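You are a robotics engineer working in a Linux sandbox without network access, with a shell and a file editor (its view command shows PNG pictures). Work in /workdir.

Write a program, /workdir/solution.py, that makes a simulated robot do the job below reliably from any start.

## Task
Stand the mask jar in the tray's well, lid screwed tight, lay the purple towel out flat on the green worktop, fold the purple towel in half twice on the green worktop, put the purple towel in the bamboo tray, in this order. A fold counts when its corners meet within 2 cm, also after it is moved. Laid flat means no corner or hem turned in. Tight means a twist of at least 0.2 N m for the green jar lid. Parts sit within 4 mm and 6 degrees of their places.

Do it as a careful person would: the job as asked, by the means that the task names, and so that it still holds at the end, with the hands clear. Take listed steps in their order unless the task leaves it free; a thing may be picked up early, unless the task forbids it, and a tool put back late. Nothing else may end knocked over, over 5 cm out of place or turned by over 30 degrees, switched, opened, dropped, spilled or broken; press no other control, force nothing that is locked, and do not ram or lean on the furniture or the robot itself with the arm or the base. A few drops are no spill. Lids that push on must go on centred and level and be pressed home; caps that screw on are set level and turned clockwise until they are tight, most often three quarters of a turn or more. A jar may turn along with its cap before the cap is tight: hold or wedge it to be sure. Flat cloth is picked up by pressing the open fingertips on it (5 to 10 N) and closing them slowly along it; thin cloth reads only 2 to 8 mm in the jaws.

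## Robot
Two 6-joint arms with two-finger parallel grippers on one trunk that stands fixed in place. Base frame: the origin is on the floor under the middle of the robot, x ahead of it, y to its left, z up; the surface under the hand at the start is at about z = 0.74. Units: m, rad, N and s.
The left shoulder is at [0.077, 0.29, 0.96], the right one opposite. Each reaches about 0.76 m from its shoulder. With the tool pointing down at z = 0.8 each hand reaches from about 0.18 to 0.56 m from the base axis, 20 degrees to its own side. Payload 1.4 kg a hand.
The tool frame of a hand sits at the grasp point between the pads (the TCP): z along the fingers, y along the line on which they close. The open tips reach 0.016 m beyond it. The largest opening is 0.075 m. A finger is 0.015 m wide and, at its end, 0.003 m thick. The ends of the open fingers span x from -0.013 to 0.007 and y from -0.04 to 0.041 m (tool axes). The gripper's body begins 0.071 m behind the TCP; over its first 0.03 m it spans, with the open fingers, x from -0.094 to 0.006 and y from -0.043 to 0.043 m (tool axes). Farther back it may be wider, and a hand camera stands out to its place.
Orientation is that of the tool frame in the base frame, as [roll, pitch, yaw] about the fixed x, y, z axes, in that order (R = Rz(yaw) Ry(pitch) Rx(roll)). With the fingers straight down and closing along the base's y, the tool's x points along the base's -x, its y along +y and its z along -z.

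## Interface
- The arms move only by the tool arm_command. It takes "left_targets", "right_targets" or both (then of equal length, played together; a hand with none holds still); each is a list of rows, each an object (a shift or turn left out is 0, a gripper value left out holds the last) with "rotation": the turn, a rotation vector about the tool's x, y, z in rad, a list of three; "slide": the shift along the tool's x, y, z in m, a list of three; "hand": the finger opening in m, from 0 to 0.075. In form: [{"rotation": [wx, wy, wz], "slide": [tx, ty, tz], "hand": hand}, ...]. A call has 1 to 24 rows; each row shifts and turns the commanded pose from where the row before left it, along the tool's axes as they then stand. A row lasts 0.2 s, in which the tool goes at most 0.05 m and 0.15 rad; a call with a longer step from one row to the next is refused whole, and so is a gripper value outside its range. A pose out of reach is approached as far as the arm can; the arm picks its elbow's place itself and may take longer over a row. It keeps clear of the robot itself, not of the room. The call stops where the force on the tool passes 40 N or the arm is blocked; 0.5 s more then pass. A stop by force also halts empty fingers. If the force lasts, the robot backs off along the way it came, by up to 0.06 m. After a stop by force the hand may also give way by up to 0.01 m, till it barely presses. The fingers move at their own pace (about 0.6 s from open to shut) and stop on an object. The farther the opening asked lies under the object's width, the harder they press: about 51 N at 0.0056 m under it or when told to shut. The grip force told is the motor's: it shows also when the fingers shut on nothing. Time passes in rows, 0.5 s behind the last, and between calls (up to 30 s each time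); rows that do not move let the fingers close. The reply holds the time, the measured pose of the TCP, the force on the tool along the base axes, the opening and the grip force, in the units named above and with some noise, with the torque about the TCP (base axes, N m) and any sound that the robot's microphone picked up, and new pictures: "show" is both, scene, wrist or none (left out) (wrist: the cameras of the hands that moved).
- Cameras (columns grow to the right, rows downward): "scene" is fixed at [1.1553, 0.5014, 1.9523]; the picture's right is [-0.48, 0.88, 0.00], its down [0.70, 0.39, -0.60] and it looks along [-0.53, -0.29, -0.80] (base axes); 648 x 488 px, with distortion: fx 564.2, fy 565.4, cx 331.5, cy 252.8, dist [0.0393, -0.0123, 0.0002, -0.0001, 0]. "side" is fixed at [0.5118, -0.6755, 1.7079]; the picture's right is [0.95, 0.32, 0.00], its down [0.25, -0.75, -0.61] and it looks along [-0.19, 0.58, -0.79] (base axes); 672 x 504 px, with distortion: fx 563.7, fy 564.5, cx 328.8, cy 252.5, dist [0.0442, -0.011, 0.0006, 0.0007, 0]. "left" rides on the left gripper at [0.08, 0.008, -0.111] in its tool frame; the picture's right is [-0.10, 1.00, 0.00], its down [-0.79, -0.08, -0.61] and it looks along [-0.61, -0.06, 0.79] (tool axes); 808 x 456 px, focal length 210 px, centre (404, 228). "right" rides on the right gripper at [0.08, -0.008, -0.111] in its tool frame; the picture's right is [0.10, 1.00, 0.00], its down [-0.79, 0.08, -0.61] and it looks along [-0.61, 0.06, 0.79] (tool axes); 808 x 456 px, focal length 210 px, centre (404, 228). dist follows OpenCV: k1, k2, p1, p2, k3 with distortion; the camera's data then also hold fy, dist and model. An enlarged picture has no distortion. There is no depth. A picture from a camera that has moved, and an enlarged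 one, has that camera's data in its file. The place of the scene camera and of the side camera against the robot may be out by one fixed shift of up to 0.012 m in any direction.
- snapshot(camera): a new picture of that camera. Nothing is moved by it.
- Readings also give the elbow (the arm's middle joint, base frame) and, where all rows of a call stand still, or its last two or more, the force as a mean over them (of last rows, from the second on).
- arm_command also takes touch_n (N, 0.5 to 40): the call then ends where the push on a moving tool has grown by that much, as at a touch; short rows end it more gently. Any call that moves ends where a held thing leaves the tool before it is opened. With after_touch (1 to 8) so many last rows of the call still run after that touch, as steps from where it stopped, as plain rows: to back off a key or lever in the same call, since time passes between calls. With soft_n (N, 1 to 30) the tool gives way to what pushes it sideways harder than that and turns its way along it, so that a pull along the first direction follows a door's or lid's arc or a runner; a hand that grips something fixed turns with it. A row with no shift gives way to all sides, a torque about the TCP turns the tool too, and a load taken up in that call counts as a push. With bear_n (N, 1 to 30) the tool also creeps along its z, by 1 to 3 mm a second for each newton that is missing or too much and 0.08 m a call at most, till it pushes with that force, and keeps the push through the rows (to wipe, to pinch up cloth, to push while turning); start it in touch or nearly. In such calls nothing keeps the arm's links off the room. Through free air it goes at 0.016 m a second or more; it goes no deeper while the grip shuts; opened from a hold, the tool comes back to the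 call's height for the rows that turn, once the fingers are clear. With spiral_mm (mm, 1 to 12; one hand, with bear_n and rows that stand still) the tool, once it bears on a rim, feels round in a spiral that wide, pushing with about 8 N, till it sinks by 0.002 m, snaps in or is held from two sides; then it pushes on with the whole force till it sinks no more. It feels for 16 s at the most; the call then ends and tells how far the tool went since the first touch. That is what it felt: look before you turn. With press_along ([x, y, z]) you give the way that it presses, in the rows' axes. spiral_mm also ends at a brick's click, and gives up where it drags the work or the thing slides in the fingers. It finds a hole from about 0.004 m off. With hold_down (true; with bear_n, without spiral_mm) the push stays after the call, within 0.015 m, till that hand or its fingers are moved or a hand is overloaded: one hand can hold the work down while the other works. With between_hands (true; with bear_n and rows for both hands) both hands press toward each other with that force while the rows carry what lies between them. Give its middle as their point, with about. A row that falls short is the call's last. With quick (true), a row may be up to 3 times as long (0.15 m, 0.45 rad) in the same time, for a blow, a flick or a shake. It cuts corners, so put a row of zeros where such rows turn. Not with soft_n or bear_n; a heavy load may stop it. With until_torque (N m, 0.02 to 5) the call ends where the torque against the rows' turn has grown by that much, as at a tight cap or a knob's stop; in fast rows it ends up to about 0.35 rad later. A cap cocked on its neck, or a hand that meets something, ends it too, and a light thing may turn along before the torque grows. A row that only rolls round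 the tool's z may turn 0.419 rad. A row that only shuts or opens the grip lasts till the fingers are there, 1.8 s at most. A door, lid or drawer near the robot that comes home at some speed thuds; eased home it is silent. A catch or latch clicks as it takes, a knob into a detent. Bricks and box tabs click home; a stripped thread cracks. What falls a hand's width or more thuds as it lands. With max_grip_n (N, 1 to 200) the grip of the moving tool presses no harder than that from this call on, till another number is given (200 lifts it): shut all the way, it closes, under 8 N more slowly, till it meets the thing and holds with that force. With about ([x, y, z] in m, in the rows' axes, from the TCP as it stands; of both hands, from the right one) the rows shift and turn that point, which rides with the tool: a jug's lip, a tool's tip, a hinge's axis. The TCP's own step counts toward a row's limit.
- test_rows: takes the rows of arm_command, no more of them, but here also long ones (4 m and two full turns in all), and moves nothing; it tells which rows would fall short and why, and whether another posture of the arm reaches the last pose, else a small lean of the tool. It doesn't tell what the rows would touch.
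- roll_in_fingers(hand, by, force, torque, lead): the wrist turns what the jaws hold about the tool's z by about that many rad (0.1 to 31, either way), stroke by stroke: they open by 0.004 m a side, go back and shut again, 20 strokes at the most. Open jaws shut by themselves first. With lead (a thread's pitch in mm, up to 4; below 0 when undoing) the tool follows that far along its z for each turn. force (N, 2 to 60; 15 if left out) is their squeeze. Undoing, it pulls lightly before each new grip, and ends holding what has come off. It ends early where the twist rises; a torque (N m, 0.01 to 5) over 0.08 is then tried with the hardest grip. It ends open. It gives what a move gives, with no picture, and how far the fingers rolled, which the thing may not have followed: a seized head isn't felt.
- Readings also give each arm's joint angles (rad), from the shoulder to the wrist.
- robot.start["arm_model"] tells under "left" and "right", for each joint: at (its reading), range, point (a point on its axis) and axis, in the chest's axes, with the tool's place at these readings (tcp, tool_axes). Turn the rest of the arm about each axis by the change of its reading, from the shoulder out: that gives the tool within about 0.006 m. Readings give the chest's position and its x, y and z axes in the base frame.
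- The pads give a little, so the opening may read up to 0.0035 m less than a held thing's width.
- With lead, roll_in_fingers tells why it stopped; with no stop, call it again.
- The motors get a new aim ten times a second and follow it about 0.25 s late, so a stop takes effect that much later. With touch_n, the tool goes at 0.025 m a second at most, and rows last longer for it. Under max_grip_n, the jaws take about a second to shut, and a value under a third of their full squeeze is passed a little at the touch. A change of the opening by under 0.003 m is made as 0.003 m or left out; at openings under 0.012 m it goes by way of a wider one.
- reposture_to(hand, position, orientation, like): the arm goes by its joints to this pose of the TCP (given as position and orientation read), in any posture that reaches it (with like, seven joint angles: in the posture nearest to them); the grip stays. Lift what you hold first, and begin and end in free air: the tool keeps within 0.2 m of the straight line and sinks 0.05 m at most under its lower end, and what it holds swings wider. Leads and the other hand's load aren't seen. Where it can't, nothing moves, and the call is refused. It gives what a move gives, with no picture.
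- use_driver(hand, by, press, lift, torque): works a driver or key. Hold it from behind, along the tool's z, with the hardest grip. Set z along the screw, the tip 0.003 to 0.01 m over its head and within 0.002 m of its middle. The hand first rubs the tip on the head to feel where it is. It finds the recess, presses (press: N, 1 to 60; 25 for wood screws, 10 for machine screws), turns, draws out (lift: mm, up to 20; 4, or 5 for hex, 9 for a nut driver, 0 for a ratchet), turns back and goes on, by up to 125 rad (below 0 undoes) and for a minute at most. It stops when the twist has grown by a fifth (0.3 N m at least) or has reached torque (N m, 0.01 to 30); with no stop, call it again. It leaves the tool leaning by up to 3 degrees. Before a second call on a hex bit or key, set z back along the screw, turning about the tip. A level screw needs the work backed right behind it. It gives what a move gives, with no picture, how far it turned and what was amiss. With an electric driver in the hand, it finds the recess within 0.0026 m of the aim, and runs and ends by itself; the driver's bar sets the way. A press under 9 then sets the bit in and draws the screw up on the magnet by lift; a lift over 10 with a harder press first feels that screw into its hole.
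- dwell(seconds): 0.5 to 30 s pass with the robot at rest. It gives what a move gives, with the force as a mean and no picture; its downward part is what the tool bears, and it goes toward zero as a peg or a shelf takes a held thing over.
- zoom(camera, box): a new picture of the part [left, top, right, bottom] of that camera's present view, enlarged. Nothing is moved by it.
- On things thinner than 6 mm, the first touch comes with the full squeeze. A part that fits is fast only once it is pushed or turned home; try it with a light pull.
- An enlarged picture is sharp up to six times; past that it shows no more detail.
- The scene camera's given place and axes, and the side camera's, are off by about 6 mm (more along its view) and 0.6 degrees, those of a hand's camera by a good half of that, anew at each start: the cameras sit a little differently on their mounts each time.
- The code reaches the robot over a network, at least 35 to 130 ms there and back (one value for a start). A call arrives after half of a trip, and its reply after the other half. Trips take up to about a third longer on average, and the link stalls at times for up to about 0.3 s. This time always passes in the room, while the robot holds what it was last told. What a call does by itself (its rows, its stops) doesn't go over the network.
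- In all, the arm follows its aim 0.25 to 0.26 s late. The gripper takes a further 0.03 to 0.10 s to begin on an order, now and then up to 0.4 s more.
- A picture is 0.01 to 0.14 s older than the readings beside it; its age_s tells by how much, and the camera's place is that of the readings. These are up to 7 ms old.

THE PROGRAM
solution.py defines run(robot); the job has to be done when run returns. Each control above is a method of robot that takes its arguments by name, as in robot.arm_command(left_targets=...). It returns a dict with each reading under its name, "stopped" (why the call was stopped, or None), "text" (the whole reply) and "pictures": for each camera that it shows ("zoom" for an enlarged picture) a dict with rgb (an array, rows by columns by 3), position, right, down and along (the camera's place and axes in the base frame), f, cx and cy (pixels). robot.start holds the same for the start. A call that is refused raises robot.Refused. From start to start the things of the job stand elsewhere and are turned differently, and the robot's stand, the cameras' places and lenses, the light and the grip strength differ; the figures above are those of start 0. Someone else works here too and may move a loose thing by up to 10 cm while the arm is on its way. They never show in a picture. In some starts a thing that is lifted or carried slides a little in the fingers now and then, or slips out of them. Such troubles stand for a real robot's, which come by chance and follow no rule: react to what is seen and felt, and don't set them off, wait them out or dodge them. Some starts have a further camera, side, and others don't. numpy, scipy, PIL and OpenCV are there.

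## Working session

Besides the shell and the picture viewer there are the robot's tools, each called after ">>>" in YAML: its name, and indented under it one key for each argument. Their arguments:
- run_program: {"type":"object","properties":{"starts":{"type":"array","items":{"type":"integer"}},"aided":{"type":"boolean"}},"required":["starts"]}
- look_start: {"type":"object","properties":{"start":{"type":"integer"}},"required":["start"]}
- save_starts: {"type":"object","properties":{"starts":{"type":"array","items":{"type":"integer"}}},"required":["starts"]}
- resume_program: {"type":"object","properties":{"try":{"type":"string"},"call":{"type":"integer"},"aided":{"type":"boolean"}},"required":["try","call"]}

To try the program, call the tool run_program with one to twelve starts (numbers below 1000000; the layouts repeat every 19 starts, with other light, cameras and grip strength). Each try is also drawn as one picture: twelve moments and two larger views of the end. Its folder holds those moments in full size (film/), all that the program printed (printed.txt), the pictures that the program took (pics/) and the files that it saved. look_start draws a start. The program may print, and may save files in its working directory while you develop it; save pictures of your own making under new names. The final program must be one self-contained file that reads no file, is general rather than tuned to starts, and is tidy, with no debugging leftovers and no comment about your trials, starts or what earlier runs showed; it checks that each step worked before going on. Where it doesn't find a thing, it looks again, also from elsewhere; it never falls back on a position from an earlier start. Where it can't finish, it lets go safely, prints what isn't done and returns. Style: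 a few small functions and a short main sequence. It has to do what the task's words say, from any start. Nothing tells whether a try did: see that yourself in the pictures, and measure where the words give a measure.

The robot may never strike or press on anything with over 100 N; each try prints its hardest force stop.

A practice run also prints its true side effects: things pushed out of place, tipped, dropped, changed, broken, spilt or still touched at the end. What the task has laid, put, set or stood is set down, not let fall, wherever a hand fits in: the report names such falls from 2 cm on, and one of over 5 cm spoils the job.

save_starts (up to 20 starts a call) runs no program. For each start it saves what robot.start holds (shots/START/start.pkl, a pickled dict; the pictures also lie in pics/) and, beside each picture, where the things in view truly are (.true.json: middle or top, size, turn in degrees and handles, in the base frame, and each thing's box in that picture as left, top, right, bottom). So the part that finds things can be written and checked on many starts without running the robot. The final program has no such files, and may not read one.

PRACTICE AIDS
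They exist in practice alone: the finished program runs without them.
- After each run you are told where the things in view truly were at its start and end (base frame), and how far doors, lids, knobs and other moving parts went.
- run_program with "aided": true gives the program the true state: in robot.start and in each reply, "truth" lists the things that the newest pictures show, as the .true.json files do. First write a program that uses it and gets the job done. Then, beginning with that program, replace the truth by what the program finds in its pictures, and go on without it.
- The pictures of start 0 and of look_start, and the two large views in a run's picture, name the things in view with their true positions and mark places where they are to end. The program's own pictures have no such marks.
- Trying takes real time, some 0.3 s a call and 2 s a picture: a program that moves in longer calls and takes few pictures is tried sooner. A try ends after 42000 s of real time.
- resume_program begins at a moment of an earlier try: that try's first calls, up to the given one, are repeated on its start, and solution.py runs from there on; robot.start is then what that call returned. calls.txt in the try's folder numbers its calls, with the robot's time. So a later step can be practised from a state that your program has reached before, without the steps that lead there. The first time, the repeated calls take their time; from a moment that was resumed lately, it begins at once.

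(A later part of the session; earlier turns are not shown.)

```bash
cd /workdir/dev; cat parts/b_vision.py parts/c_things.py
```

```text
# ---------------------------------------------------------------- pictures

HAND_OUTLINE = np.array([[-0.34, -0.21], [0.36, -0.21], [0.93, 0.36], [0.7, 0.9], [0.5, 1.2], [-0.5, 1.2],
                         [-0.75, 0.8], [-0.96, 0.34]])       # where a hand's camera sees its own gripper
GREY = np.array([-0.21, -0.14])                              # the tint of white, grey and black things


def chroma(rgb, blur=0.8):
    """Log ratios of green to red and to blue: they hardly change with shade."""
    logs = np.log(cv2.GaussianBlur(rgb.astype(np.float32), (0, 0), blur) + 8)
    return logs[..., 1:2] - logs[..., 0::2]


class View:
    """A picture of a hand's camera, with that camera's true pose."""

    def __init__(self, picture, arm):
        self.rgb, self.arm, self.joints = picture["rgb"], arm, arm.joints
        self.focal, self.centre = picture["f"], np.array([picture["cx"], picture["cy"]]) - 0.5
        self.given = (np.array(picture["position"], float),
                      square_up(np.c_[picture["right"], picture["down"], picture["along"]]))
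        self.place, self.axes = self.posed(arm.errors)

    def posed(self, errors):
        return self.arm.corrected(self.joints, *self.given, errors, mount=True)

    @cached_property
    def tint(self):
        """Chroma against the worktop's."""
        return chroma(self.rgb) - self.arm.colour

    def pixels(self, points):
        seen = (np.asarray(points, float) - self.place) @ self.axes
        return self.centre + self.focal * seen[..., :2] / np.maximum(seen[..., 2:], 1e-3)

    def rays(self, pixels):
        flat = (np.asarray(pixels, float) - self.centre) / self.focal
        return np.concatenate([flat, np.ones_like(flat[..., :1])], -1) @ self.axes.T

    def ground(self, pixels, height=0.0):
        rays = self.rays(pixels)
        return self.place[:2] + rays[..., :2] * (TOP + height - self.place[2]) / rays[..., 2:]

    def beside_hand(self):
        mask = np.ones(self.rgb.shape[:2], np.uint8)
        cv2.fillPoly(mask, [np.round(self.centre + self.focal * HAND_OUTLINE).astype(np.int32)], 0)
        return mask

    def beside_frame(self):
        """Where the robot's own frame doesn't hide the worktop."""
        rays = self.rays(np.moveaxis(np.indices(self.rgb.shape[:2])[::-1], 0, -1))
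        drop = max(self.place[2] - TOP - 0.05, 0)
        return (self.place[0] - BAR - 0.005) * -rays[..., 2] + drop * rays[..., 0] > 0

    @cached_property
    def clear(self):
        """Where the picture shows something other than the black parts of the robot."""
        dark = cv2.GaussianBlur(self.rgb, (0, 0), 1).max(2) < 95
        dark &= norm(self.tint - GREY) < 0.25
        dark = cv2.morphologyEx(dark.astype(np.uint8), cv2.MORPH_OPEN, np.ones((3, 3)))
        return cv2.dilate(dark, np.ones((5, 5))) == 0


def sample(image, pixels, outside=0.0):
    return ndimage.map_coordinates(image.astype(np.float32), [pixels[..., 1], pixels[..., 0]], order=1, cval=outside)


class Grid:
    """A map of the worktop's plane as an array: rows along x, columns along y."""

    def __init__(self, low=(0.05, -0.65), high=(1.0, 0.7), cell=0.002):
        self.low, self.cell = np.array(low), cell
        self.shape = tuple(np.ceil((np.array(high) - low) / cell).astype(int))
        self.points = self.place(np.moveaxis(np.indices(self.shape), 0, -1))

    def place(self, index):
        return self.low + self.cell * np.asarray(index)

    def index(self, place):
        return (np.asarray(place)[..., :2] - self.low) / self.cell

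    def read(self, image, places):
        return sample(image, self.index(places)[..., ::-1])

    def warp(self, view, image, height=0.0):
        pixels = view.pixels(np.dstack([self.points, np.full(self.shape, TOP + height)])).astype(np.float32)
        return cv2.remap(image.astype(np.float32), pixels, None, cv2.INTER_LINEAR)

    def share(self, views, test, height=0.0):
        """For each cell, the share of the views that see it in which it passes the test, and their number."""
        passed, seen = np.zeros(self.shape), np.zeros(self.shape)
        for view in views:
            passed += self.warp(view, test(view) & view.clear, height)
            seen += self.warp(view, view.clear, height)
        return passed / np.maximum(seen, 0.5), seen


def worktop_colour(views):
    """The commonest chroma of what lies in front of the robot."""
    points = Grid((0.3, -0.15), (0.7, 0.38), 0.01).points.reshape(-1, 2)
    colours = []
    for view in views:
        pixels = view.pixels(np.c_[points, np.full(len(points), TOP)])
        pixels = pixels[(sample(view.beside_hand(), pixels) > 0.9) & (sample(view.rgb[..., 1], pixels) > 70)]
        colours.append(chroma(view.rgb)[tuple(pixels.astype(int).T[::-1])])
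    colours = np.concatenate(colours)
    return np.median(colours[norm(colours - np.median(colours, axis=0)) < 0.08], axis=0)


def is_worktop(view):
    return norm(view.tint) < 0.09


def largest(mask, counted=True):
    """The connected part of a mask that has most of the counted cells."""
    labels, count = ndimage.label(mask)
    return labels == 1 + np.argmax(np.bincount(labels[mask & counted], minlength=2)[1:]) if count else mask


def box_round(points):
    """The corners of the smallest rectangle that holds the points."""
    return cv2.boxPoints(cv2.minAreaRect(np.float32(points * 1000))) / 1000 if len(points) else np.zeros((4, 2))


def steepest(image, points, normals, reach, width=2.0):
    """Along each normal, where the image rises most: that pixel, the rise, and the values before and after it."""
    steps = np.arange(-reach - width, reach + width + 0.01, 0.5)
    values = sample(image, points[:, None] + normals[:, None] * steps[:, None], np.nan)
    span = int(4 * width)
    rise = np.nan_to_num(values[:, span:] - values[:, :-span], nan=-1e3)
    best, rows = rise.argmax(1), np.arange(len(points))
    near = np.clip(best[:, None] + np.arange(-4, 5), 0, rise.shape[1] - 1)
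    weight = np.maximum(rise[rows[:, None], near] - 0.6 * rise[rows, best, None], 1e-9)
    offset = -reach + 0.5 * (weight * near).sum(1) / weight.sum(1)
    inside = (best > 0) & (best < rise.shape[1] - 1) & (rise.min(1) > -1e3)
    return points + normals * offset[:, None], np.where(inside, rise[rows, best], 0.0)


def pixel_normals(view, points, along, across):
    """The pixels of points on a line, and unit normals to it in the picture on the side of across."""
    pixels = view.pixels(points)
    normals = unit(view.pixels(points + 1e-3 * along) - pixels)[:, ::-1] * [1, -1]
    side = np.sign(((view.pixels(points + 1e-3 * across) - pixels) * normals).sum(1))
    return pixels, normals * side[:, None]


# ---------------------------------------------------------------- calibration

SURVEY = [((0.28, 0.28, 0.98), (0.0, 0.0, 0.0)), ((0.38, 0.15, 0.96), (-0.4, 0.0, 0.0)),
          ((0.46, 0.24, 0.92), (-0.9, 0.0, 0.0)), ((0.47, 0.32, 0.97), (-0.1, 0.2, 0.0)),
          ((0.38, 0.33, 0.95), (0.7, 0.0, 0.0)), ((0.36, 0.22, 0.93), (0.3, 0.35, 0.2)),
          ((0.30, 0.16, 0.93), (-0.1, 0.0, -0.25)), ((0.36, 0.25, 1.0), (-0.3, 0.0, 0.0))]
REST = (0.28, 0.41, 0.99), (-0.25, 0.0, 0.0)
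FINGERTIPS = np.array([[0.0042, -0.0395, 0.016], [0.0045, 0.0391, 0.016]])   # as the camera sees the open fingers' ends
ERROR_SIZES = np.r_[[0.007] * 3, [0.05] * 3, [0.015] * 3, [0.01] * 2, [0.005] * 3, [0.005] * 3]
PLAY = np.r_[[0.0015] * 3, [0.0004] * 3]


class Worktop:
    """The worktop's rectangle: its turn, and how far its near, far, right and left edges lie from the origin."""

    def __init__(self, numbers):
        self.numbers = np.array(numbers, float)
        self.near, self.far, self.right, self.left = numbers[1:]
        self.axes = turn([0, 0, numbers[0]])

    def edge(self, which, shares):
        """Points along one edge, its direction, and the way inward."""
        across, along = (0, 1) if which < 2 else (1, 0)
        low, high = self.numbers[1 + 2 * along:3 + 2 * along]
        points = (self.numbers[1 + which] * self.axes[:, across] + TOP * UP
                  + np.outer(low + shares * (high - low), self.axes[:, along]))
        return points, self.axes[:, along], self.axes[:, across] * (-1) ** which

    def room(self, places):
        """How far places lie inside the edges."""
        local = np.asarray(places)[..., :2] @ self.axes[:2, :2]
        return np.minimum(local - [self.near, self.right], [self.far, self.left] - local).min(-1)


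def rough_worktop(views):
    grid = Grid(cell=0.004)
    green = grid.share(views, is_worktop)[0] > 0.4
    green = largest(ndimage.binary_opening(green, iterations=2))
    if green.sum() * grid.cell ** 2 < 0.2:
        raise Failed("the green worktop was not found")
    places = grid.points[green]
    angle = (np.radians(cv2.minAreaRect(places.astype(np.float32))[2]) + np.pi / 4) % (np.pi / 2) - np.pi / 4
    local = places @ turn([0, 0, angle])[:2, :2]
    return Worktop(np.r_[angle, np.percentile(local, [0.1, 99.9], axis=0).T.ravel()])


def worktop_edges(views, worktop, reach):
    """Rows of view, edge and the ray in the camera's axes, for the points at which the views show an edge."""
    found = []
    for number, view in enumerate(views):
        green = cv2.GaussianBlur(view.rgb.astype(np.float32) @ np.float32([-0.6, 1, -0.4]), (0, 0), 0.7)
        clear, plain = view.beside_hand() & view.beside_frame(), is_worktop(view)
        for which in range(4):
            points, along, inward = worktop.edge(which, np.linspace(0.03, 0.97, 50))
            pixels, normals = pixel_normals(view, points, along, inward)
            pixels, rise = steepest(green, pixels, normals, reach)
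            good = (rise > 8) & (sample(plain, pixels + 6 * normals) > 0.9) & (sample(clear, pixels - 3 * normals) > 0.9)
            rays = view.rays(pixels[good]) @ view.axes
            found.append(np.c_[np.tile([number, which], (len(rays), 1)), rays])
    return np.concatenate(found)


def shared_features(views):
    """Rows of two views and the rays, in their cameras' axes, to a feature that both show."""
    sift, matcher = cv2.SIFT_create(700, contrastThreshold=0.015, enable_precise_upscale=True), cv2.BFMatcher()
    marks, rays, found = [], [], []
    for view in views:
        mask = view.beside_hand() & view.clear
        keys, mark = sift.detectAndCompute(cv2.cvtColor(view.rgb, cv2.COLOR_RGB2GRAY), mask)
        marks.append(mark)
        rays.append(view.rays(np.reshape([key.pt for key in keys], (-1, 2))) @ view.axes)
    for i in range(len(views)):
        for j in range(i):
            if min(len(rays[i]), len(rays[j])) > 10:
                pairs = sorted((a.distance / (b.distance + 1e-6), a.queryIdx, a.trainIdx)
                               for a, b in matcher.knnMatch(marks[i], marks[j], k=2))
                found += [np.r_[i, j, rays[i][a], rays[j][b]] for ratio, a, b in pairs[:80] if ratio < 0.72]
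    return np.array(found)


def seen_fingertips(views):
    """The rays, in the camera's axes, to the ends of the open fingers, which stay put while all else moves."""
    image = np.median([view.rgb[185:245, 320:490].max(2) for view in views], axis=0).astype(np.float32)
    image = cv2.resize(image, None, fx=4, fy=4, interpolation=cv2.INTER_CUBIC)
    dark = image < (np.percentile(image, 3) + np.median(image)) / 2
    tips = []
    for first in (0, 340):
        rows, columns = np.nonzero(largest(dark[:, first:first + 340]))
        end = rows < rows.min() + 8
        tips.append([320 + (first + columns[end].mean() - 1.5) / 4, 185 + (rows.min() - 2) / 4])
    return (np.array(tips) - views[0].centre) / views[0].focal


def calibrate(arms, views):
    """Fits the arms' errors, so that all views agree on their features and on a level, square worktop."""
    pairs = shared_features(views)
    first, second = pairs[:, :2].astype(int).T
    owner = [arms.index(view.arm) for view in views]
    tips = [seen_fingertips([view for view in views if view.arm is arm]) for arm in arms]
    sizes = np.r_[ERROR_SIZES, ERROR_SIZES, np.ones(5), np.tile(PLAY, len(views))]
    focal, edges = views[0].focal, np.zeros((0, 5))

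    def cameras(x):
        poses = [view.posed(x[17 * k:17 * k + 17]) for view, k in zip(views, owner)]
        return np.array([pose[0] for pose in poses]), np.array([pose[1] for pose in poses])

    def tip_misses(x):
        misses = []
        for k, arm in enumerate(arms):
            view, errors = views[owner.index(k)], x[17 * k:17 * k + 17]
            tool, camera = arm.corrected(view.joints, *arm.chain(view.joints)[:2], errors), view.posed(errors)
            seen = (tool[0] + FINGERTIPS @ tool[1].T - camera[0]) @ camera[1]
            misses.append((seen[:, :2] / seen[:, 2:] - tips[k]).ravel() * focal)
        return np.concatenate(misses)

    def misses(x, places, axes):
        play = x[39:].reshape(-1, 6)
        places, axes = places + play[:, 3:], Rotation.from_rotvec(play[:, :3]).as_matrix() @ axes
        a, b = np.einsum("nij,nj->ni", axes[first], pairs[:, 2:5]), np.einsum("nij,nj->ni", axes[second], pairs[:, 5:])
        base = places[first] - places[second]
        across_a, across_b = np.cross(base, a), np.cross(base, b)
        features = (across_a * b).sum(1) / np.hypot(norm(across_a), norm(across_b) + 1e-9)
        number, which = edges[:, :2].astype(int).T
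        lines = [Worktop(x[34:39]).edge(k, np.zeros(1)) for k in range(4)]
        point, along = np.array([line[0][0] for line in lines]), np.array([line[1] for line in lines])
        plane = np.einsum("nji,nj->ni", axes[number], np.cross(point[which] - places[number], along[which]))
        return focal * np.r_[features, (plane * edges[:, 2:]).sum(1) / norm(plane[:, :2])]

    def adjust(x, scales):
        for scale in scales:
            posed, nudges = cameras(x), 1e-6 * np.eye(len(x))
            now, tip = misses(x, *posed), tip_misses(x)
            slope = np.stack([misses(x + d, *(cameras(x + d) if k < 34 else posed)) - now
                              for k, d in enumerate(nudges)], 1) / 1e-6
            tip_slope = np.stack([tip_misses(x + d) - tip if k < 34 else 0 * tip for k, d in enumerate(nudges)], 1) / 1e-6
            weight = 0.5 * scale ** 2 / (scale ** 2 + now ** 2) ** 2
            tip_weight = 4 / (1 + (tip / 10) ** 2)
            prior = np.where(sizes < 1, sizes ** -2, 0)
            x = x - np.linalg.solve((slope.T * weight) @ slope + (tip_slope.T * tip_weight) @ tip_slope + np.diag(prior + 10),
                                    slope.T @ (weight * now) + tip_slope.T @ (tip_weight * tip) + prior * x)
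        for k, arm in enumerate(arms):
            arm.errors = x[17 * k:17 * k + 17]
        for view, play in zip(views, x[39:].reshape(-1, 6)):
            place, axes = view.posed(view.arm.errors)
            view.place, view.axes = place + play[3:], turn(play[:3]) @ axes
        return x, now

    x, _ = adjust(np.zeros(len(sizes)), (25, 15, 8, 4, 2, 1, 1))
    x[34:39] = rough_worktop(views).numbers
    for reach, scales in ((14, (6, 3, 2)), (5, (1.5, 1, 0.7, 0.7))):
        edges = worktop_edges(views, Worktop(x[34:39]), reach)
        x, left = adjust(x, scales)
    if (abs(left[:len(pairs)]) < 1).sum() < 200 or (abs(left[len(pairs):]) < 1).sum() < 150:
        raise Failed("the hands' cameras could not be calibrated")
    return Worktop(x[34:39])


def station(arm, numbers):
    """The pose that is given for the left hand, mirrored for the right one."""
    (x, y, z), (yaw, pitch, roll) = numbers
    return np.array([x, arm.sign * y, z]), facing(arm.sign * yaw, pitch, arm.sign * roll)


def scan(body, stations):
    """Looks round with both hands, which end at rest; keeps the views."""
    body.views = []
    for one in stations:
        body.travel({arm: station(arm, one) for arm in body.arms}, rest=2, hand=OPEN, show="wrist")
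        body.views += [View(body.reply["pictures"][arm.side], arm) for arm in body.arms]
    return body.views


def survey(body):
    """The first look round, by which the hands are calibrated."""
    views = scan(body, SURVEY + [REST])
    for arm in body.arms:
        arm.colour = worktop_colour([view for view in views if view.arm is arm])
    body.worktop = calibrate(body.arms, views)
    body.tray = Tray(body)
    return views


def look_round(body):
    """Looks anew where everything is; a tray that is covered is taken to be where it last showed."""
    scan(body, (SURVEY[1], SURVEY[3], REST))
    with suppress(Failed):
        body.tray = Tray(body)


def look(body, arm, points=None):
    """A new view of a hand's camera; with points, enlarged to the part that holds them."""
    if points is None:
        return View(body.robot.snapshot(camera=arm.side)["pictures"][arm.side], arm)
    whole = look(body, arm)
    pixels, size = whole.pixels(points), np.array(whole.rgb.shape[1::-1])
    half = np.clip((np.ptp(pixels, axis=0) / size).max(), 1 / 6, 1) * size / 2
    middle = np.clip((pixels.min(0) + pixels.max(0)) / 2, half, size - half)
    box = [int(round(edge)) for edge in (*(middle - half), *(middle + half))]
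    return View(body.robot.zoom(camera=arm.side, box=box)["pictures"]["zoom"], arm)


# ---------------------------------------------------------------- finding the jar, its lid and the tray

def is_lid(view):
    return (view.tint[..., 0] > 0.14) & (view.tint[..., 1] > 0.03)


def is_lid_side(view):
    """The lid's green also under the coloured light that things beside it throw back."""
    return (view.tint[..., 0] > -0.1) & (view.tint.sum(-1) > 0.15)


def is_jar(view):
    return (abs(view.tint - [-0.2, -0.07]) < [0.13, 0.19]).all(-1)


def is_cream(view):
    return norm(view.tint - [-0.11, 0.06]) < 0.07


def is_tray(view):
    return (view.tint[..., 0] < -0.17) & (view.tint[..., 1] > 0.05)


def is_towel(view):
    return (view.tint[..., 0] < -0.22) & (view.tint[..., 1] < -0.34)


class Round:
    """A round thing: the height at which it is held, and its circular edges as radius, height and the colour inside.
    It may be tipped about its middle, and lie by lift above the worktop."""

    def __init__(self, name, level, circles, hollow=False, tipped=(0, 0, 0), lift=0.0):
        self.name, self.level, self.hollow, self.tests = name, level + lift, hollow, [circle[2] for circle in circles]
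        angles, axes = np.linspace(0, 2 * np.pi, 48, endpoint=False), turn(tipped)
        self.circle = np.repeat(np.arange(len(circles)), len(angles))
        radius, height = np.array([circle[:2] for circle in circles])[self.circle].T[..., None]
        self.outward = np.tile(np.c_[np.cos(angles), np.sin(angles), 0 * angles], (len(circles), 1)) @ axes.T
        self.height, self.axis, half = height.max() + lift, axes[:, 2], height.max() / 2
        self.points = radius * self.outward + (height - half) * self.axis + (half + lift) * UP
        self.faces = (1.0 * (height == height.max()) - (height == height.min())) * self.axis

    def shown(self, eye):
        """How well each point shows as an edge to an eye, which is given in the thing's own axes."""
        rays = unit(eye - self.points)
        side = (rays * self.outward).sum(1) * np.where((rays * self.faces).sum(1) > 0, -1, 1)
        return np.clip(4 * side, self.hollow, 1)


JAR_EDGES = [(0.0271, 0.052, is_lid), (0.0275, 0.039, is_lid_side), (0.0265, 0.001, is_jar)]
LID = Round("the lid", 0.009, [(0.0271, 0.0128, is_lid), (0.0275, 0.0, is_lid_side)])
SHUT_JAR = Round("the closed jar", 0.043, JAR_EDGES)
RAISED_JAR = Round("the jar", 0.015, JAR_EDGES[:2] + [(0.0265, 0.001, lambda view: view.clear)])
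OPEN_JAR = Round("the jar", 0.022, [(*edge, is_jar) for edge in ((0.0238, 0.048), (0.0205, 0.048), (0.027, 0.036), (0.0265, 0.001))], True)
WELL = Round("the well", 0.02, [(*edge, is_tray) for edge in ((0.0333, 0.0225), (0.0302, 0.0225), (0.028, 0.0195), (0.028, 0.005))], True)


def spot(body, test, height, least):
    """Where the last look round showed a disc of a colour at a height, with at least this share of it; else None."""
    grid = Grid(cell=0.003)
    share = ndimage.white_tophat(ndimage.gaussian_filter(grid.share(body.views, test, height)[0], 1), round(0.08 / grid.cell))
    score = ndimage.gaussian_filter(share, 0.012 / grid.cell) * (body.worktop.room(grid.points) > 0.01)
    return grid.points.reshape(-1, 2)[score.argmax()] if score.max() > least else None


def spot_lid(body):
    return spot(body, is_lid, 0.008, 0.2)


def spot_open_jar(body):
    return spot(body, is_cream, 0.043, 0.3)


def match(view, thing, poses, ways, reach, hidden, doubt=0.0):
    """Shifts each pose of a thing along two ways till its circles lie on edges of the view; gives the best, and how well.
    doubt is what it costs to lie away from the first pose."""
    colours, expected = np.array([test(view) for test in thing.tests]), poses[0]
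    scale, corner = view.focal / norm(poses[0][0] - view.place), np.array(view.rgb.shape[1::-1]) - 1
    for step, count in ((0.001, round(reach / 0.001)), (0.00025, 5)):
        logs = np.log(cv2.GaussianBlur(view.rgb.astype(np.float32), (0, 0), 0.7 + 0.5 * step * scale) + 20)
        logs[hidden] = np.nan
        steps = step * np.arange(-count, count + 1)
        shifts, found = np.stack(np.meshgrid(steps, steps), -1).reshape(-1, 2) @ ways, []
        for place, axes in poses:
            deep, *sides = (view.pixels(place + shifts[:, None] + (thing.points + side * thing.outward) @ axes.T)
                            for side in (-0.0015, -step - 0.0003, step + 0.0003))
            inner, outer = (cv2.remap(logs, np.float32(side), None, cv2.INTER_LINEAR, borderValue=(np.nan,) * 3) for side in sides)
            column, row = np.moveaxis(np.clip(deep + 0.5, 0, corner).astype(int), -1, 0)
            scores = np.nan_to_num(np.sqrt(norm(inner - outer)) * colours[thing.circle, row, column] - 0.22)
            scores = (scores * thing.shown((view.place - place) @ axes)).mean(1)
            scores -= doubt * (norm(place + shifts - expected[0]) + 0.02 * norm(turn_between(expected[1], axes)))
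            found.append(((place + shifts[scores.argmax()], axes), scores.max()))
        poses = [pose for pose, _ in found]
    return max(found, key=lambda one: one[1])


def outline(view, thing, pose):
    """The part of the view that a thing covers."""
    corners = cv2.convexHull(np.int32(view.pixels(pose[0] + (thing.points + 0.001 * thing.outward) @ pose[1].T)))
    return cv2.fillConvexPoly(np.zeros(view.rgb.shape[:2], np.uint8), corners, 1) > 0


def surroundings(point, top, bottom=0.0):
    return np.array([at(point, height) + [x, y, 0] for x in (-0.045, 0.045) for y in (-0.045, 0.045) for height in (bottom, top)])


def measure(view, thing, point, height=0.0, hidden=False, reach=0.017):
    """Just where an upright thing is that is expected near a point."""
    hidden = hidden | ~view.clear
    pose, score = match(view, thing, [(at(point, height), np.eye(3))], np.eye(3)[:2], reach, hidden)
    shown = outline(view, thing, pose) & ~hidden
    share = (np.any([test(view) for test in thing.tests], axis=0) & shown).sum() / (shown.sum() + 1)
    trace("measure", view, thing, pose, score, share)
    if share + score < 0.7:
        raise Failed(f"{thing.name} isn't where it was seen")
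    return pose[0][:2]


class Tray:
    """Where the last look round showed the tray: along runs from its big compartment to its well, left across that."""

    def __init__(self, body):
        grid, views = Grid(), [view for view in body.views if view.arm is body.right]
        wood, cloth = (grid.share(views, test, 0.026)[0] for test in (is_tray, is_towel))
        mask = (wood + cloth > 0.8) & (body.worktop.room(grid.points) > -0.005)
        mask = largest(ndimage.binary_opening(ndimage.binary_closing(mask, iterations=3), iterations=3), wood > 0.8) & (wood > 0.8)
        corners = box_round(grid.points[ndimage.binary_opening(mask)])
        across, along = sorted((corners[1] - corners[0], corners[2] - corners[1]), key=norm)
        trace("tray", norm(along), norm(across))
        if abs(norm(along) - 0.344) > 0.04 or abs(norm(across) - 0.19) > 0.025:
            raise Failed("the tray was not found")
        self.along = unit(along) * np.sign(along[0])
        self.angle, self.left = heading(self.along), toward(heading(self.along) + np.pi / 2)
        end = corners.mean(0) + self.along * norm(along) / 2
        self.well, self.middle, self.hollow = (end - by * self.along for by in (0.04, 0.172, 0.208))

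    def outside(self, places):
        """How far places lie outside the tray."""
        return (abs((places - self.middle) @ np.c_[self.along, self.left]) - [0.172, 0.095]).max(-1)


def clearance(body, places, others=(), tray=True):
    """How far places lie from the towel, the round things at the other points and the tray."""
    grid = Grid(cell=0.004)
    towel = ndimage.binary_opening(grid.share(body.views, is_towel, 0.01)[0] > 0.5, iterations=2)
    room = grid.read(ndimage.distance_transform_edt(~towel) * grid.cell, places)
    if tray:
        room = np.clip(body.tray.outside(places), 0, room)
    return np.min([room] + [norm(places - point) - 0.028 for point in others], axis=0)
```

```bash
cd /workdir/dev; cat parts/d_jar.py
```

```text
# ---------------------------------------------------------------- the jar

PAD = np.array([-0.002, 0.0, 0.01])          # the middle of the fingertips' pads, in the tool's axes
LID_SET = 0.042                              # height of the lid's lower edge as it lies on the neck
WELL_FLOOR = 0.005
MEETING = np.array([0.35, 0.24]), 0.17       # where, and how high, both hands hold the jar
SIDE_START = at([0.3, -0.05], 0.22), facing(1.15, 0.8)
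SWINGS = np.array(sorted(np.arange(-1.65, 1.66, 0.15), key=abs))
PITCHES = np.arange(-0.72, 0.85, 0.12)
TIGHT = 0.4                                  # the twist at which the lid is left


class Hold:
    """How a thing sits in a hand: its foot in the tool's axes, and the hand's pitch with the thing upright.
    others are the places of the round things that it has to keep clear of."""

    def __init__(self, thing, pitch, others=()):
        self.thing, self.pitch, self.others = thing, pitch, others
        self.foot = PAD - thing.level * facing(0, pitch)[2]

    def tool(self, point, height, yaw):
        """The tool's pose at which the thing stands upright with its foot at this height."""
        axes = facing(yaw, self.pitch)
        return at(point, height) - axes @ self.foot, axes

    def pose(self, tool, tilt=0.0):
        """The thing's pose, if it has swung between the pads by tilt."""
        swing = turn([0, tilt, 0])
        return tool[0] + tool[1] @ (PAD + swing @ (self.foot - PAD)), tool[1] @ swing @ facing(0, self.pitch).T

    def note(self, tool, pose):
        up = pose[1][:, 2] @ tool[1]
        self.foot, self.pitch = (pose[0] - tool[0]) @ tool[1] * [1, 0, 1], np.arctan2(-up[0], -up[2])


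def holds_round(arm):
    return 0.048 < arm.gap < 0.058


def outward(arm, point):
    return heading(point - arm.points[0, :2])


def yaws(body, arm, hold, point, height, spare=0.0):
    """The yaws at which the hand can set its thing down at a point, or by spare beyond it; the most outward first."""
    point = point + spare * toward(outward(arm, point))
    for yaw in outward(arm, point) + SWINGS:
        if body.fits(arm, hold.tool(point, height + 0.04, yaw), hold.tool(point, height, yaw)):
            yield yaw


def can_set(*how):
    return next(yaws(*how), None) is not None


def choose(choices, what):
    for choice in choices:
        return choice
    raise Failed(f"no way was found to {what}")


def can_take(body, arm, hold, point, yaw):
    """Whether the hand can come down on a thing at a point, or a little off it, and see it as it does."""
    poses = [hold.tool(point + spare * toward(outward(arm, point)), 0, yaw) for spare in (-0.008, 0.012)]
    in_sight = poses[0][0][0] + poses[0][1][0] @ (CAMERA - 0.03 * UP) > BAR
    return in_sight and all(body.fits(arm, shifted(backed_off(pose, 0.05), 0.04 * UP), pose) for pose in poses)


def holds(body, arm, thing, point, goal, others):
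    """The holds and yaws that serve at the point and at the goal: first the upright ones with room for the fingers."""
    angles = outward(arm, point) + SWINGS
    across = 0.042 * toward(angles + np.pi / 2).T
    room = np.minimum(*clearance(body, np.array([point + across, point - across]), others))
    costs = 60 * np.maximum(0, 0.016 - room) + 0.05 * abs(SWINGS)
    pitches = [pitch for pitch in PITCHES if abs(pitch - 0.2) < 0.7 and can_set(body, arm, Hold(thing, pitch), *goal, 0.015)]
    for _, pitch, yaw in sorted((abs(pitch) + cost, pitch, yaw) for pitch in pitches for cost, yaw in zip(costs, angles)):
        if can_take(body, arm, hold := Hold(thing, pitch, others), point, yaw):
            yield hold, yaw


def check_hold(body, arm, hold, view=None):
    """Looks how the thing sits in the fingers now."""
    if not holds_round(arm):
        raise Failed(f"{hold.thing.name} isn't in the hand")
    tool = arm.pose
    place, axes = hold.pose(tool)
    view = view or look(body, arm, place + 1.5 * hold.thing.points @ axes.T)
    tilts = np.r_[0:0.1:0.025, -0.025:-0.1:-0.025, 0.1:0.5:0.05, -0.1:-0.5:-0.05]
    pose, score = match(view, hold.thing, [hold.pose(tool, tilt) for tilt in tilts], tool[1].T[::2], 0.008, ~view.clear, doubt=7)
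    trace("hold", view, hold.thing, pose, score, hold.pitch, hold.foot)
    hold.note(tool, pose)
    trace("held", hold.pitch, hold.foot)
    return pose


def close_on(body, arm, hold, point, yaw):
    """Finds a thing from just above it, and shuts the fingers on it."""
    thing = hold.thing
    above = (thing.height - thing.level + 0.025) / np.cos(hold.pitch)
    body.travel({arm: backed_off(hold.tool(point, 0, yaw), above)}, height=0.12, hand=OPEN, rest=2)
    point = measure(look(body, arm, surroundings(point, thing.height)), thing, point)
    pose = hold.tool(point, 0, yaw)
    body.settle(arm, backed_off(pose, above - 0.015), backed_off(pose, 0.006), pose)
    trace("at", arm, pose)
    hold.note(arm.pose, (at(point, 0), np.eye(3)))
    body.grip([arm], 0)
    if not holds_round(arm):
        raise Failed(f"the fingers missed {thing.name}")
    return point


def lift(body, arm, hold, point, yaw):
    trace("pick", hold.thing.name, hold.pitch, yaw)
    point = close_on(body, arm, hold, point, yaw)
    arm.load = hold, point
    if body.go(arm, hold.tool(point, 0.025, yaw), step=0.015) or not holds_round(arm):
        raise Failed(f"{hold.thing.name} slipped out of the fingers")


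def pick(body, arm, thing, point, goal, others=()):
    hold, yaw = choose(holds(body, arm, thing, point, goal, others), f"take {thing.name}")
    lift(body, arm, hold, point, yaw)
    return hold


def carry(body, arm, hold, point, height, yaw):
    """Takes a held thing to hover at a point, no higher than what lies on the way demands."""
    way, goal = np.linspace(hold.pose(arm.pose)[0][:2], point, 30), hold.tool(point, height, yaw)
    over = 0.1 if clearance(body, way, tray=False).min() < 0.03 else 0.065 if clearance(body, way, hold.others).min() < 0.06 else 0.025
    body.travel({arm: goal}, height=goal[0][2] - TOP - height + over, step=0.025, rest=2)


def align(body, arm, hold, target, point, yaw):
    """Brings a held thing just over a target, after a look past it at the target; gives where that is."""
    height = target.height + 0.02
    past = next(point + by * toward(yaw) for by in (0.05, 0.035, 0.02, 0)
                if by == 0 or body.fits(arm, hold.tool(point + by * toward(yaw), height, yaw)))
    carry(body, arm, hold, past, height, yaw)
    view = look(body, arm, np.r_[surroundings(point, target.height), surroundings(past, height + hold.thing.height)])
    point = measure(view, target, point, hidden=outline(view, hold.thing, check_hold(body, arm, hold, view)))
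    body.go(arm, hold.tool(point, height, yaw), step=0.02)
    return point


def press(body, arm, hold, point, height, yaw, force):
    """Lowers a held thing onto its seat; gives how far above the seat it stays."""
    body.settle(arm, hold.tool(point, height - arm.give(point, force), yaw))
    return hold.pose(arm.pose)[0][2] - TOP - height


def seat(body, arm, hold, target, point, height, yaw):
    """Lowers a held thing into its seat in a target; where it stays on the rim, tries round about."""
    point = align(body, arm, hold, target, point, yaw) - 0.001 * toward(outward(arm, point))
    for shift in (0, *(0.0025 * toward(yaw + sixth * np.pi / 3) for sixth in (3, 0, 2, 5, 1, 4))):
        body.settle(arm, *(hold.tool(point + shift, target.height + gap, yaw) for gap in (0.009, 0.005, 0.002)))
        above = press(body, arm, hold, point + shift, height, yaw, 3)
        trace("seat", target.name, above, hold.pose(arm.pose)[0][:2] - point)
        if above < (target.height - height) / 2:
            arm.load = None
            return hold.pose(arm.pose)[0][:2]
    raise Failed(f"{hold.thing.name} did not go home")


def let_go(body, arm):
    """Takes the push off a thing, opens the fingers and draws them off it."""
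    body.go(arm, arm.pose)
    body.grip([arm], OPEN)
    arm.load = None
    body.go(arm, backed_off(arm.aimed, 0.045))


def set_down(body, arm, hold, point):
    yaw = choose(yaws(body, arm, hold, point, 0), f"set {hold.thing.name} down")
    carry(body, arm, hold, point, 0.02, yaw)
    check_hold(body, arm, hold)
    body.settle(arm, hold.tool(point, 0.006, yaw))
    trace("down", press(body, arm, hold, point, 0, yaw, 3))
    let_go(body, arm)


def feel_down(body, arm, hold, point):
    """Lowers a thing whose place in the fingers is in doubt till it rests, and lets go."""
    yaw = choose(yaws(body, arm, hold, point, 0), f"set {hold.thing.name} down")
    body.go(arm, raised(arm.aimed, 0.08))
    carry(body, arm, hold, point, 0.045, yaw)
    for height in np.arange(0.03, -0.06, -0.005):
        if body.go(arm, hold.tool(point, height, yaw)) or (arm.pose[0] - arm.aimed[0])[2] > 0.005:
            break
    let_go(body, arm)


def free_spot(body, cost, others=()):
    """The place on the worktop with room for the jar and the fingers that costs least."""
    places = Grid((0.28, -0.3), (0.6, 0.5), 0.01).points.reshape(-1, 2)
    room = np.minimum(clearance(body, places, others), body.worktop.room(places))
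    return places[np.argmin(cost(places) + 20 * np.maximum(0, 0.06 - room))]


def outside_zone(body, places, margin=0.0):
    """How far places lie outside the zone in which the left hand can turn freely while it points down."""
    distance = norm(places - body.left.points[0, :2])
    beyond = np.maximum.reduce([distance - 0.41, 0.29 - places[..., 0], places[..., 1] - body.worktop.left + 0.045])
    return np.maximum(0, beyond + margin)


def twist(body, arm, centre, angle, **options):
    """Turns the hand clockwise about the upright through centre, by the angle or as far as it can."""
    poses, (place, axes) = [], arm.aimed
    for swing in (turn(-part * UP) for part in np.sign(angle) * np.arange(0.12, abs(angle) + 0.01, 0.12)):
        pose = at(centre, 0) + swing @ (place - at(centre, 0)), swing @ axes
        if not body.fits(arm, shifted(pose, (arm.pose[0] - place) * UP)):
            break
        poses.append(pose)
    return 0.12 * len(poses), body.go(arm, *poses, **options)


def put_lid_on(body, lid, jar):
    """Sets the lid on the neck and turns it till the jar, pressed on the worktop, turns along."""
    arm = body.left
    hold = pick(body, arm, LID, lid, (jar, LID_SET), [jar])
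    yaw = choose(sorted(yaws(body, arm, hold, jar, LID_SET, 0.01), reverse=True), "set the lid on")
    jar = seat(body, arm, hold, OPEN_JAR, jar, LID_SET, yaw)
    press(body, arm, hold, jar, LID_SET, yaw, 10)
    turned = twist(body, arm, jar, 3)[0]
    trace("turned", turned, arm)
    while turned < 5:
        jar = hold.pose(arm.pose)[0][:2]
        let_go(body, arm)
        hold = Hold(SHUT_JAR, 0.0)
        yaw = choose(sorted(yaws(body, arm, hold, jar, 0, 0.01), reverse=True), "turn the lid")
        jar = close_on(body, arm, hold, jar, yaw)
        press(body, arm, hold, jar, 0, yaw, 14)
        turned += max(1, twist(body, arm, jar, 3)[0])
        trace("turned", turned, arm)
    let_go(body, arm)


def steady_jar(body, hold):
    """The right hand takes the jar's body from the side, while the left one holds it by the lid."""
    arm, foot = body.right, hold.pose(body.left.pose)[0]
    height, axes = foot[2] - TOP, facing(1.15, np.pi / 2)
    body.travel({arm: SIDE_START}, hand=OPEN, rest=0)
    body.settle(arm, *(backed_off((foot + 0.015 * UP, axes), by) for by in (0.07, 0.045)))
    view = look(body, arm, surroundings(foot, height + 0.06, height))
    seen = match(view, RAISED_JAR, [(foot, np.eye(3))], axes.T[:2], 0.012, ~view.clear, doubt=2)[0][0]
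    trace("measure", view, RAISED_JAR, (seen, np.eye(3)), seen - foot)
    body.settle(arm, *(backed_off((seen + 0.015 * UP, axes), by) for by in (0.02, 0.006, 0)))
    body.grip([arm], 0)
    trace("side", arm, body.left)
    if not holds_round(arm):
        raise Failed("the right hand missed the jar")
    body.move({arm: [arm.pose] for arm in body.arms}, rest=2)


def draw_away(body):
    """The right hand lets go of the jar's body and leaves."""
    arm = body.right
    body.grip([arm], OPEN)
    body.go(arm, backed_off(arm.aimed, 0.07), SIDE_START, station(arm, REST))


def twist_felt(body):
    return (body.reply["left_wrist_torque"][2] - body.reply["right_wrist_torque"][2]) / 2


def screw_home(body, hold):
    """One stroke of the left hand against the right one; gives whether the lid is tight."""
    arm, start = body.left, body.left.aimed
    trace("stroke", arm, body.right)
    if twist(body, arm, hold.pose(arm.aimed)[0], 2.2, step=0.02, until_torque=0.25)[1]:
        for _ in range(12):
            trace("tight", twist_felt(body), arm, body.right)
            if twist_felt(body) > TIGHT:
                return True
            body.send({arm: [{"rotation": [0, 0, 0.05]}, {}]})
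            arm.aim = arm.aim[0], arm.aim[1] @ turn([0, 0, 0.05])
    body.grip([arm], OPEN)
    body.go(arm, start)
    body.settle(arm, hold.tool(*MEETING, heading(-start[1][:, 0])))
    body.grip([arm], 0)
    return False


def tighten(body, jar):
    """Lifts the jar by its lid and screws that tight against the other hand; gives how the jar is then held."""
    arm = body.left
    hold = pick(body, arm, SHUT_JAR, jar, MEETING)
    carry(body, arm, hold, *MEETING, 1.3)
    check_hold(body, arm, hold)
    steady_jar(body, hold)
    tight = any(screw_home(body, hold) for _ in range(4))
    draw_away(body)
    check_hold(body, arm, hold)
    if not tight:
        raise Failed("the lid did not get tight")
    return hold


def shared_spot(body):
    return free_spot(body, lambda places: np.maximum(*(norm(places - arm.points[0, :2]) for arm in body.arms)))


def move(body, thing, point, goal, others=()):
    set_down(body, body.left, pick(body, body.left, thing, point, (goal, 0), others), goal)


def bring_near(body, thing, point, others=()):
    move(body, thing, point, free_spot(body, lambda places: 8 * outside_zone(body, places, 0.015) + norm(places - point), others), others)


def stand_in_well(body, jar, well):
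    arm = body.right
    hold = pick(body, arm, SHUT_JAR, jar, (well, WELL_FLOOR))
    seat(body, arm, hold, WELL, well, WELL_FLOOR, choose(yaws(body, arm, hold, well, WELL_FLOOR, 0.008), "reach the well"))
    let_go(body, arm)


def fallen_jar(body, arm, lid):
    """Looks closely at a closed jar that doesn't stand as it should; gives it as it lies, and where."""
    body.travel({arm: (at(lid, 0.12), facing(outward(arm, lid)))}, rest=2)
    view = look(body, arm, [at(lid + 0.07 * corner, height) for corner in CORNERS for height in (0, 0.07)])
    tips = [(0, 0, 0), (np.pi, 0, 0)] + [(*(np.pi / 2 * toward(way)), 0) for way in np.radians(np.arange(0, 360, 12))]
    things = [Round("the fallen jar", 0.026, JAR_EDGES, tipped=tip, lift=lift) for tip in tips for lift in (0.001, 0.015, 0.03)]
    fits = [match(view, thing, [(at(lid, 0) - 0.02 * thing.axis * [1, 1, 0], np.eye(3))], np.eye(3)[:2], 0.022, ~view.clear) for thing in things]
    best = np.argmax([score - thing.level for thing, (_, score) in zip(things, fits)])
    trace("measure", view, things[best], *fits[best], things[best].axis / 1e3, things[best].level)
    return things[best], fits[best][0][0][:2]


def stand_up(body, lid):
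    """Tips a fallen jar back on its foot or, where the hand can't swing so far there, first brings it nearer."""
    arm = body.left if lid[1] > 0 else body.right
    thing, point = fallen_jar(body, arm, lid)
    goal = free_spot(body, lambda places: abs(norm(places - arm.points[0, :2]) - 0.31) + 0.2 * norm(places - point))
    ends = np.array([pitch for pitch in PITCHES if can_set(body, arm, Hold(thing, pitch), goal, 0)] + [0])
    if abs(thing.axis[2]) < 0.5:
        swings = {heading(thing.axis) + quarter * np.pi / 2: np.pi / 2 * np.cos(quarter * np.pi / 2) for quarter in range(4)}
    else:
        swings = {outward(arm, point) + swing: np.pi / 2 * (thing.axis[2] < 0) for swing in SWINGS}
    tries = [(2 + abs(pitch), yaw, pitch, pitch) for yaw in swings for pitch in ends]
    tries += [(abs(end - pitch - swing), yaw, pitch, end) for yaw, swing in swings.items() for pitch in PITCHES for end in ends
              if abs(swing) > 1 and abs(end - pitch - swing) < 0.5]
    yaw, pitch, end = choose((how for _, *how in sorted(tries) if can_take(body, arm, Hold(thing, how[1]), point, how[0])), "take the fallen jar")
    trace("right", yaw, pitch, end, goal)
    lift(body, arm, Hold(thing, pitch), point, yaw)
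    feel_down(body, arm, Hold(thing, end), goal)


def closing_step(body, jar):
    lid, body.tight = spot_lid(body), False
    if lid is None:
        raise Failed("the lid was not found")
    if outside_zone(body, jar):
        bring_near(body, OPEN_JAR, jar, [lid])
    elif outside_zone(body, lid, -0.07):
        bring_near(body, LID, lid, [jar])
    else:
        put_lid_on(body, lid, jar)


def jar_step(body):
    """Looks where the jar and its lid are and takes the next step; gives whether the closed jar stands in the well."""
    look_round(body)
    jar, shared = spot(body, is_lid, 0.047, 0.62), shared_spot(body)
    trace("step", jar)
    if (open_jar := spot_open_jar(body)) is not None:
        closing_step(body, open_jar)
    elif jar is None:
        if (lid := spot(body, is_lid, 0.03, 0.08)) is None:
            raise Failed("the jar was not found")
        stand_up(body, lid)
    elif not body.tight and outside_zone(body, jar, -0.02):
        bring_near(body, SHUT_JAR, jar)
    elif not body.tight:
        hold, body.tight = tighten(body, jar), True
        set_down(body, body.left, hold, shared if can_set(body, body.left, hold, shared, 0) else jar)
    elif norm(jar - body.tray.well) < 0.015:
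        return True
    elif norm(jar - body.right.points[0, :2]) > norm(shared - body.right.points[0, :2]) + 0.03 and jar[1] > 0:
        move(body, SHUT_JAR, jar, shared)
    else:
        stand_in_well(body, jar, body.tray.well)
    return False


def put_back(body):
    """After a mishap: sets down on a free spot what a hand still carries, and opens the hands."""
    if abs(body.right.pose[1][2, 2]) < 0.5:
        draw_away(body)
    for arm in body.arms:
        if arm.load and holds_round(arm):
            hold, point = arm.load
            feel_down(body, arm, hold, free_spot(body, lambda places: norm(places - point) + 0.5 * norm(places - arm.points[0, :2]), hold.others))
        elif arm.pose[0][2] < TOP + 0.1:
            let_go(body, arm)


def persist(body, step, tidy, times):
    """Repeats a step till it says that its part of the job is done."""
    untidy = False
    for _ in range(times):
        try:
            if untidy:
                tidy(body)
            untidy = False
            if step(body):
                return
        except Failed as mishap:
            print("Trying again:", mishap)
            trace("FAILED", mishap)
            untidy = True
    raise Failed("it did not work in all tries")
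```

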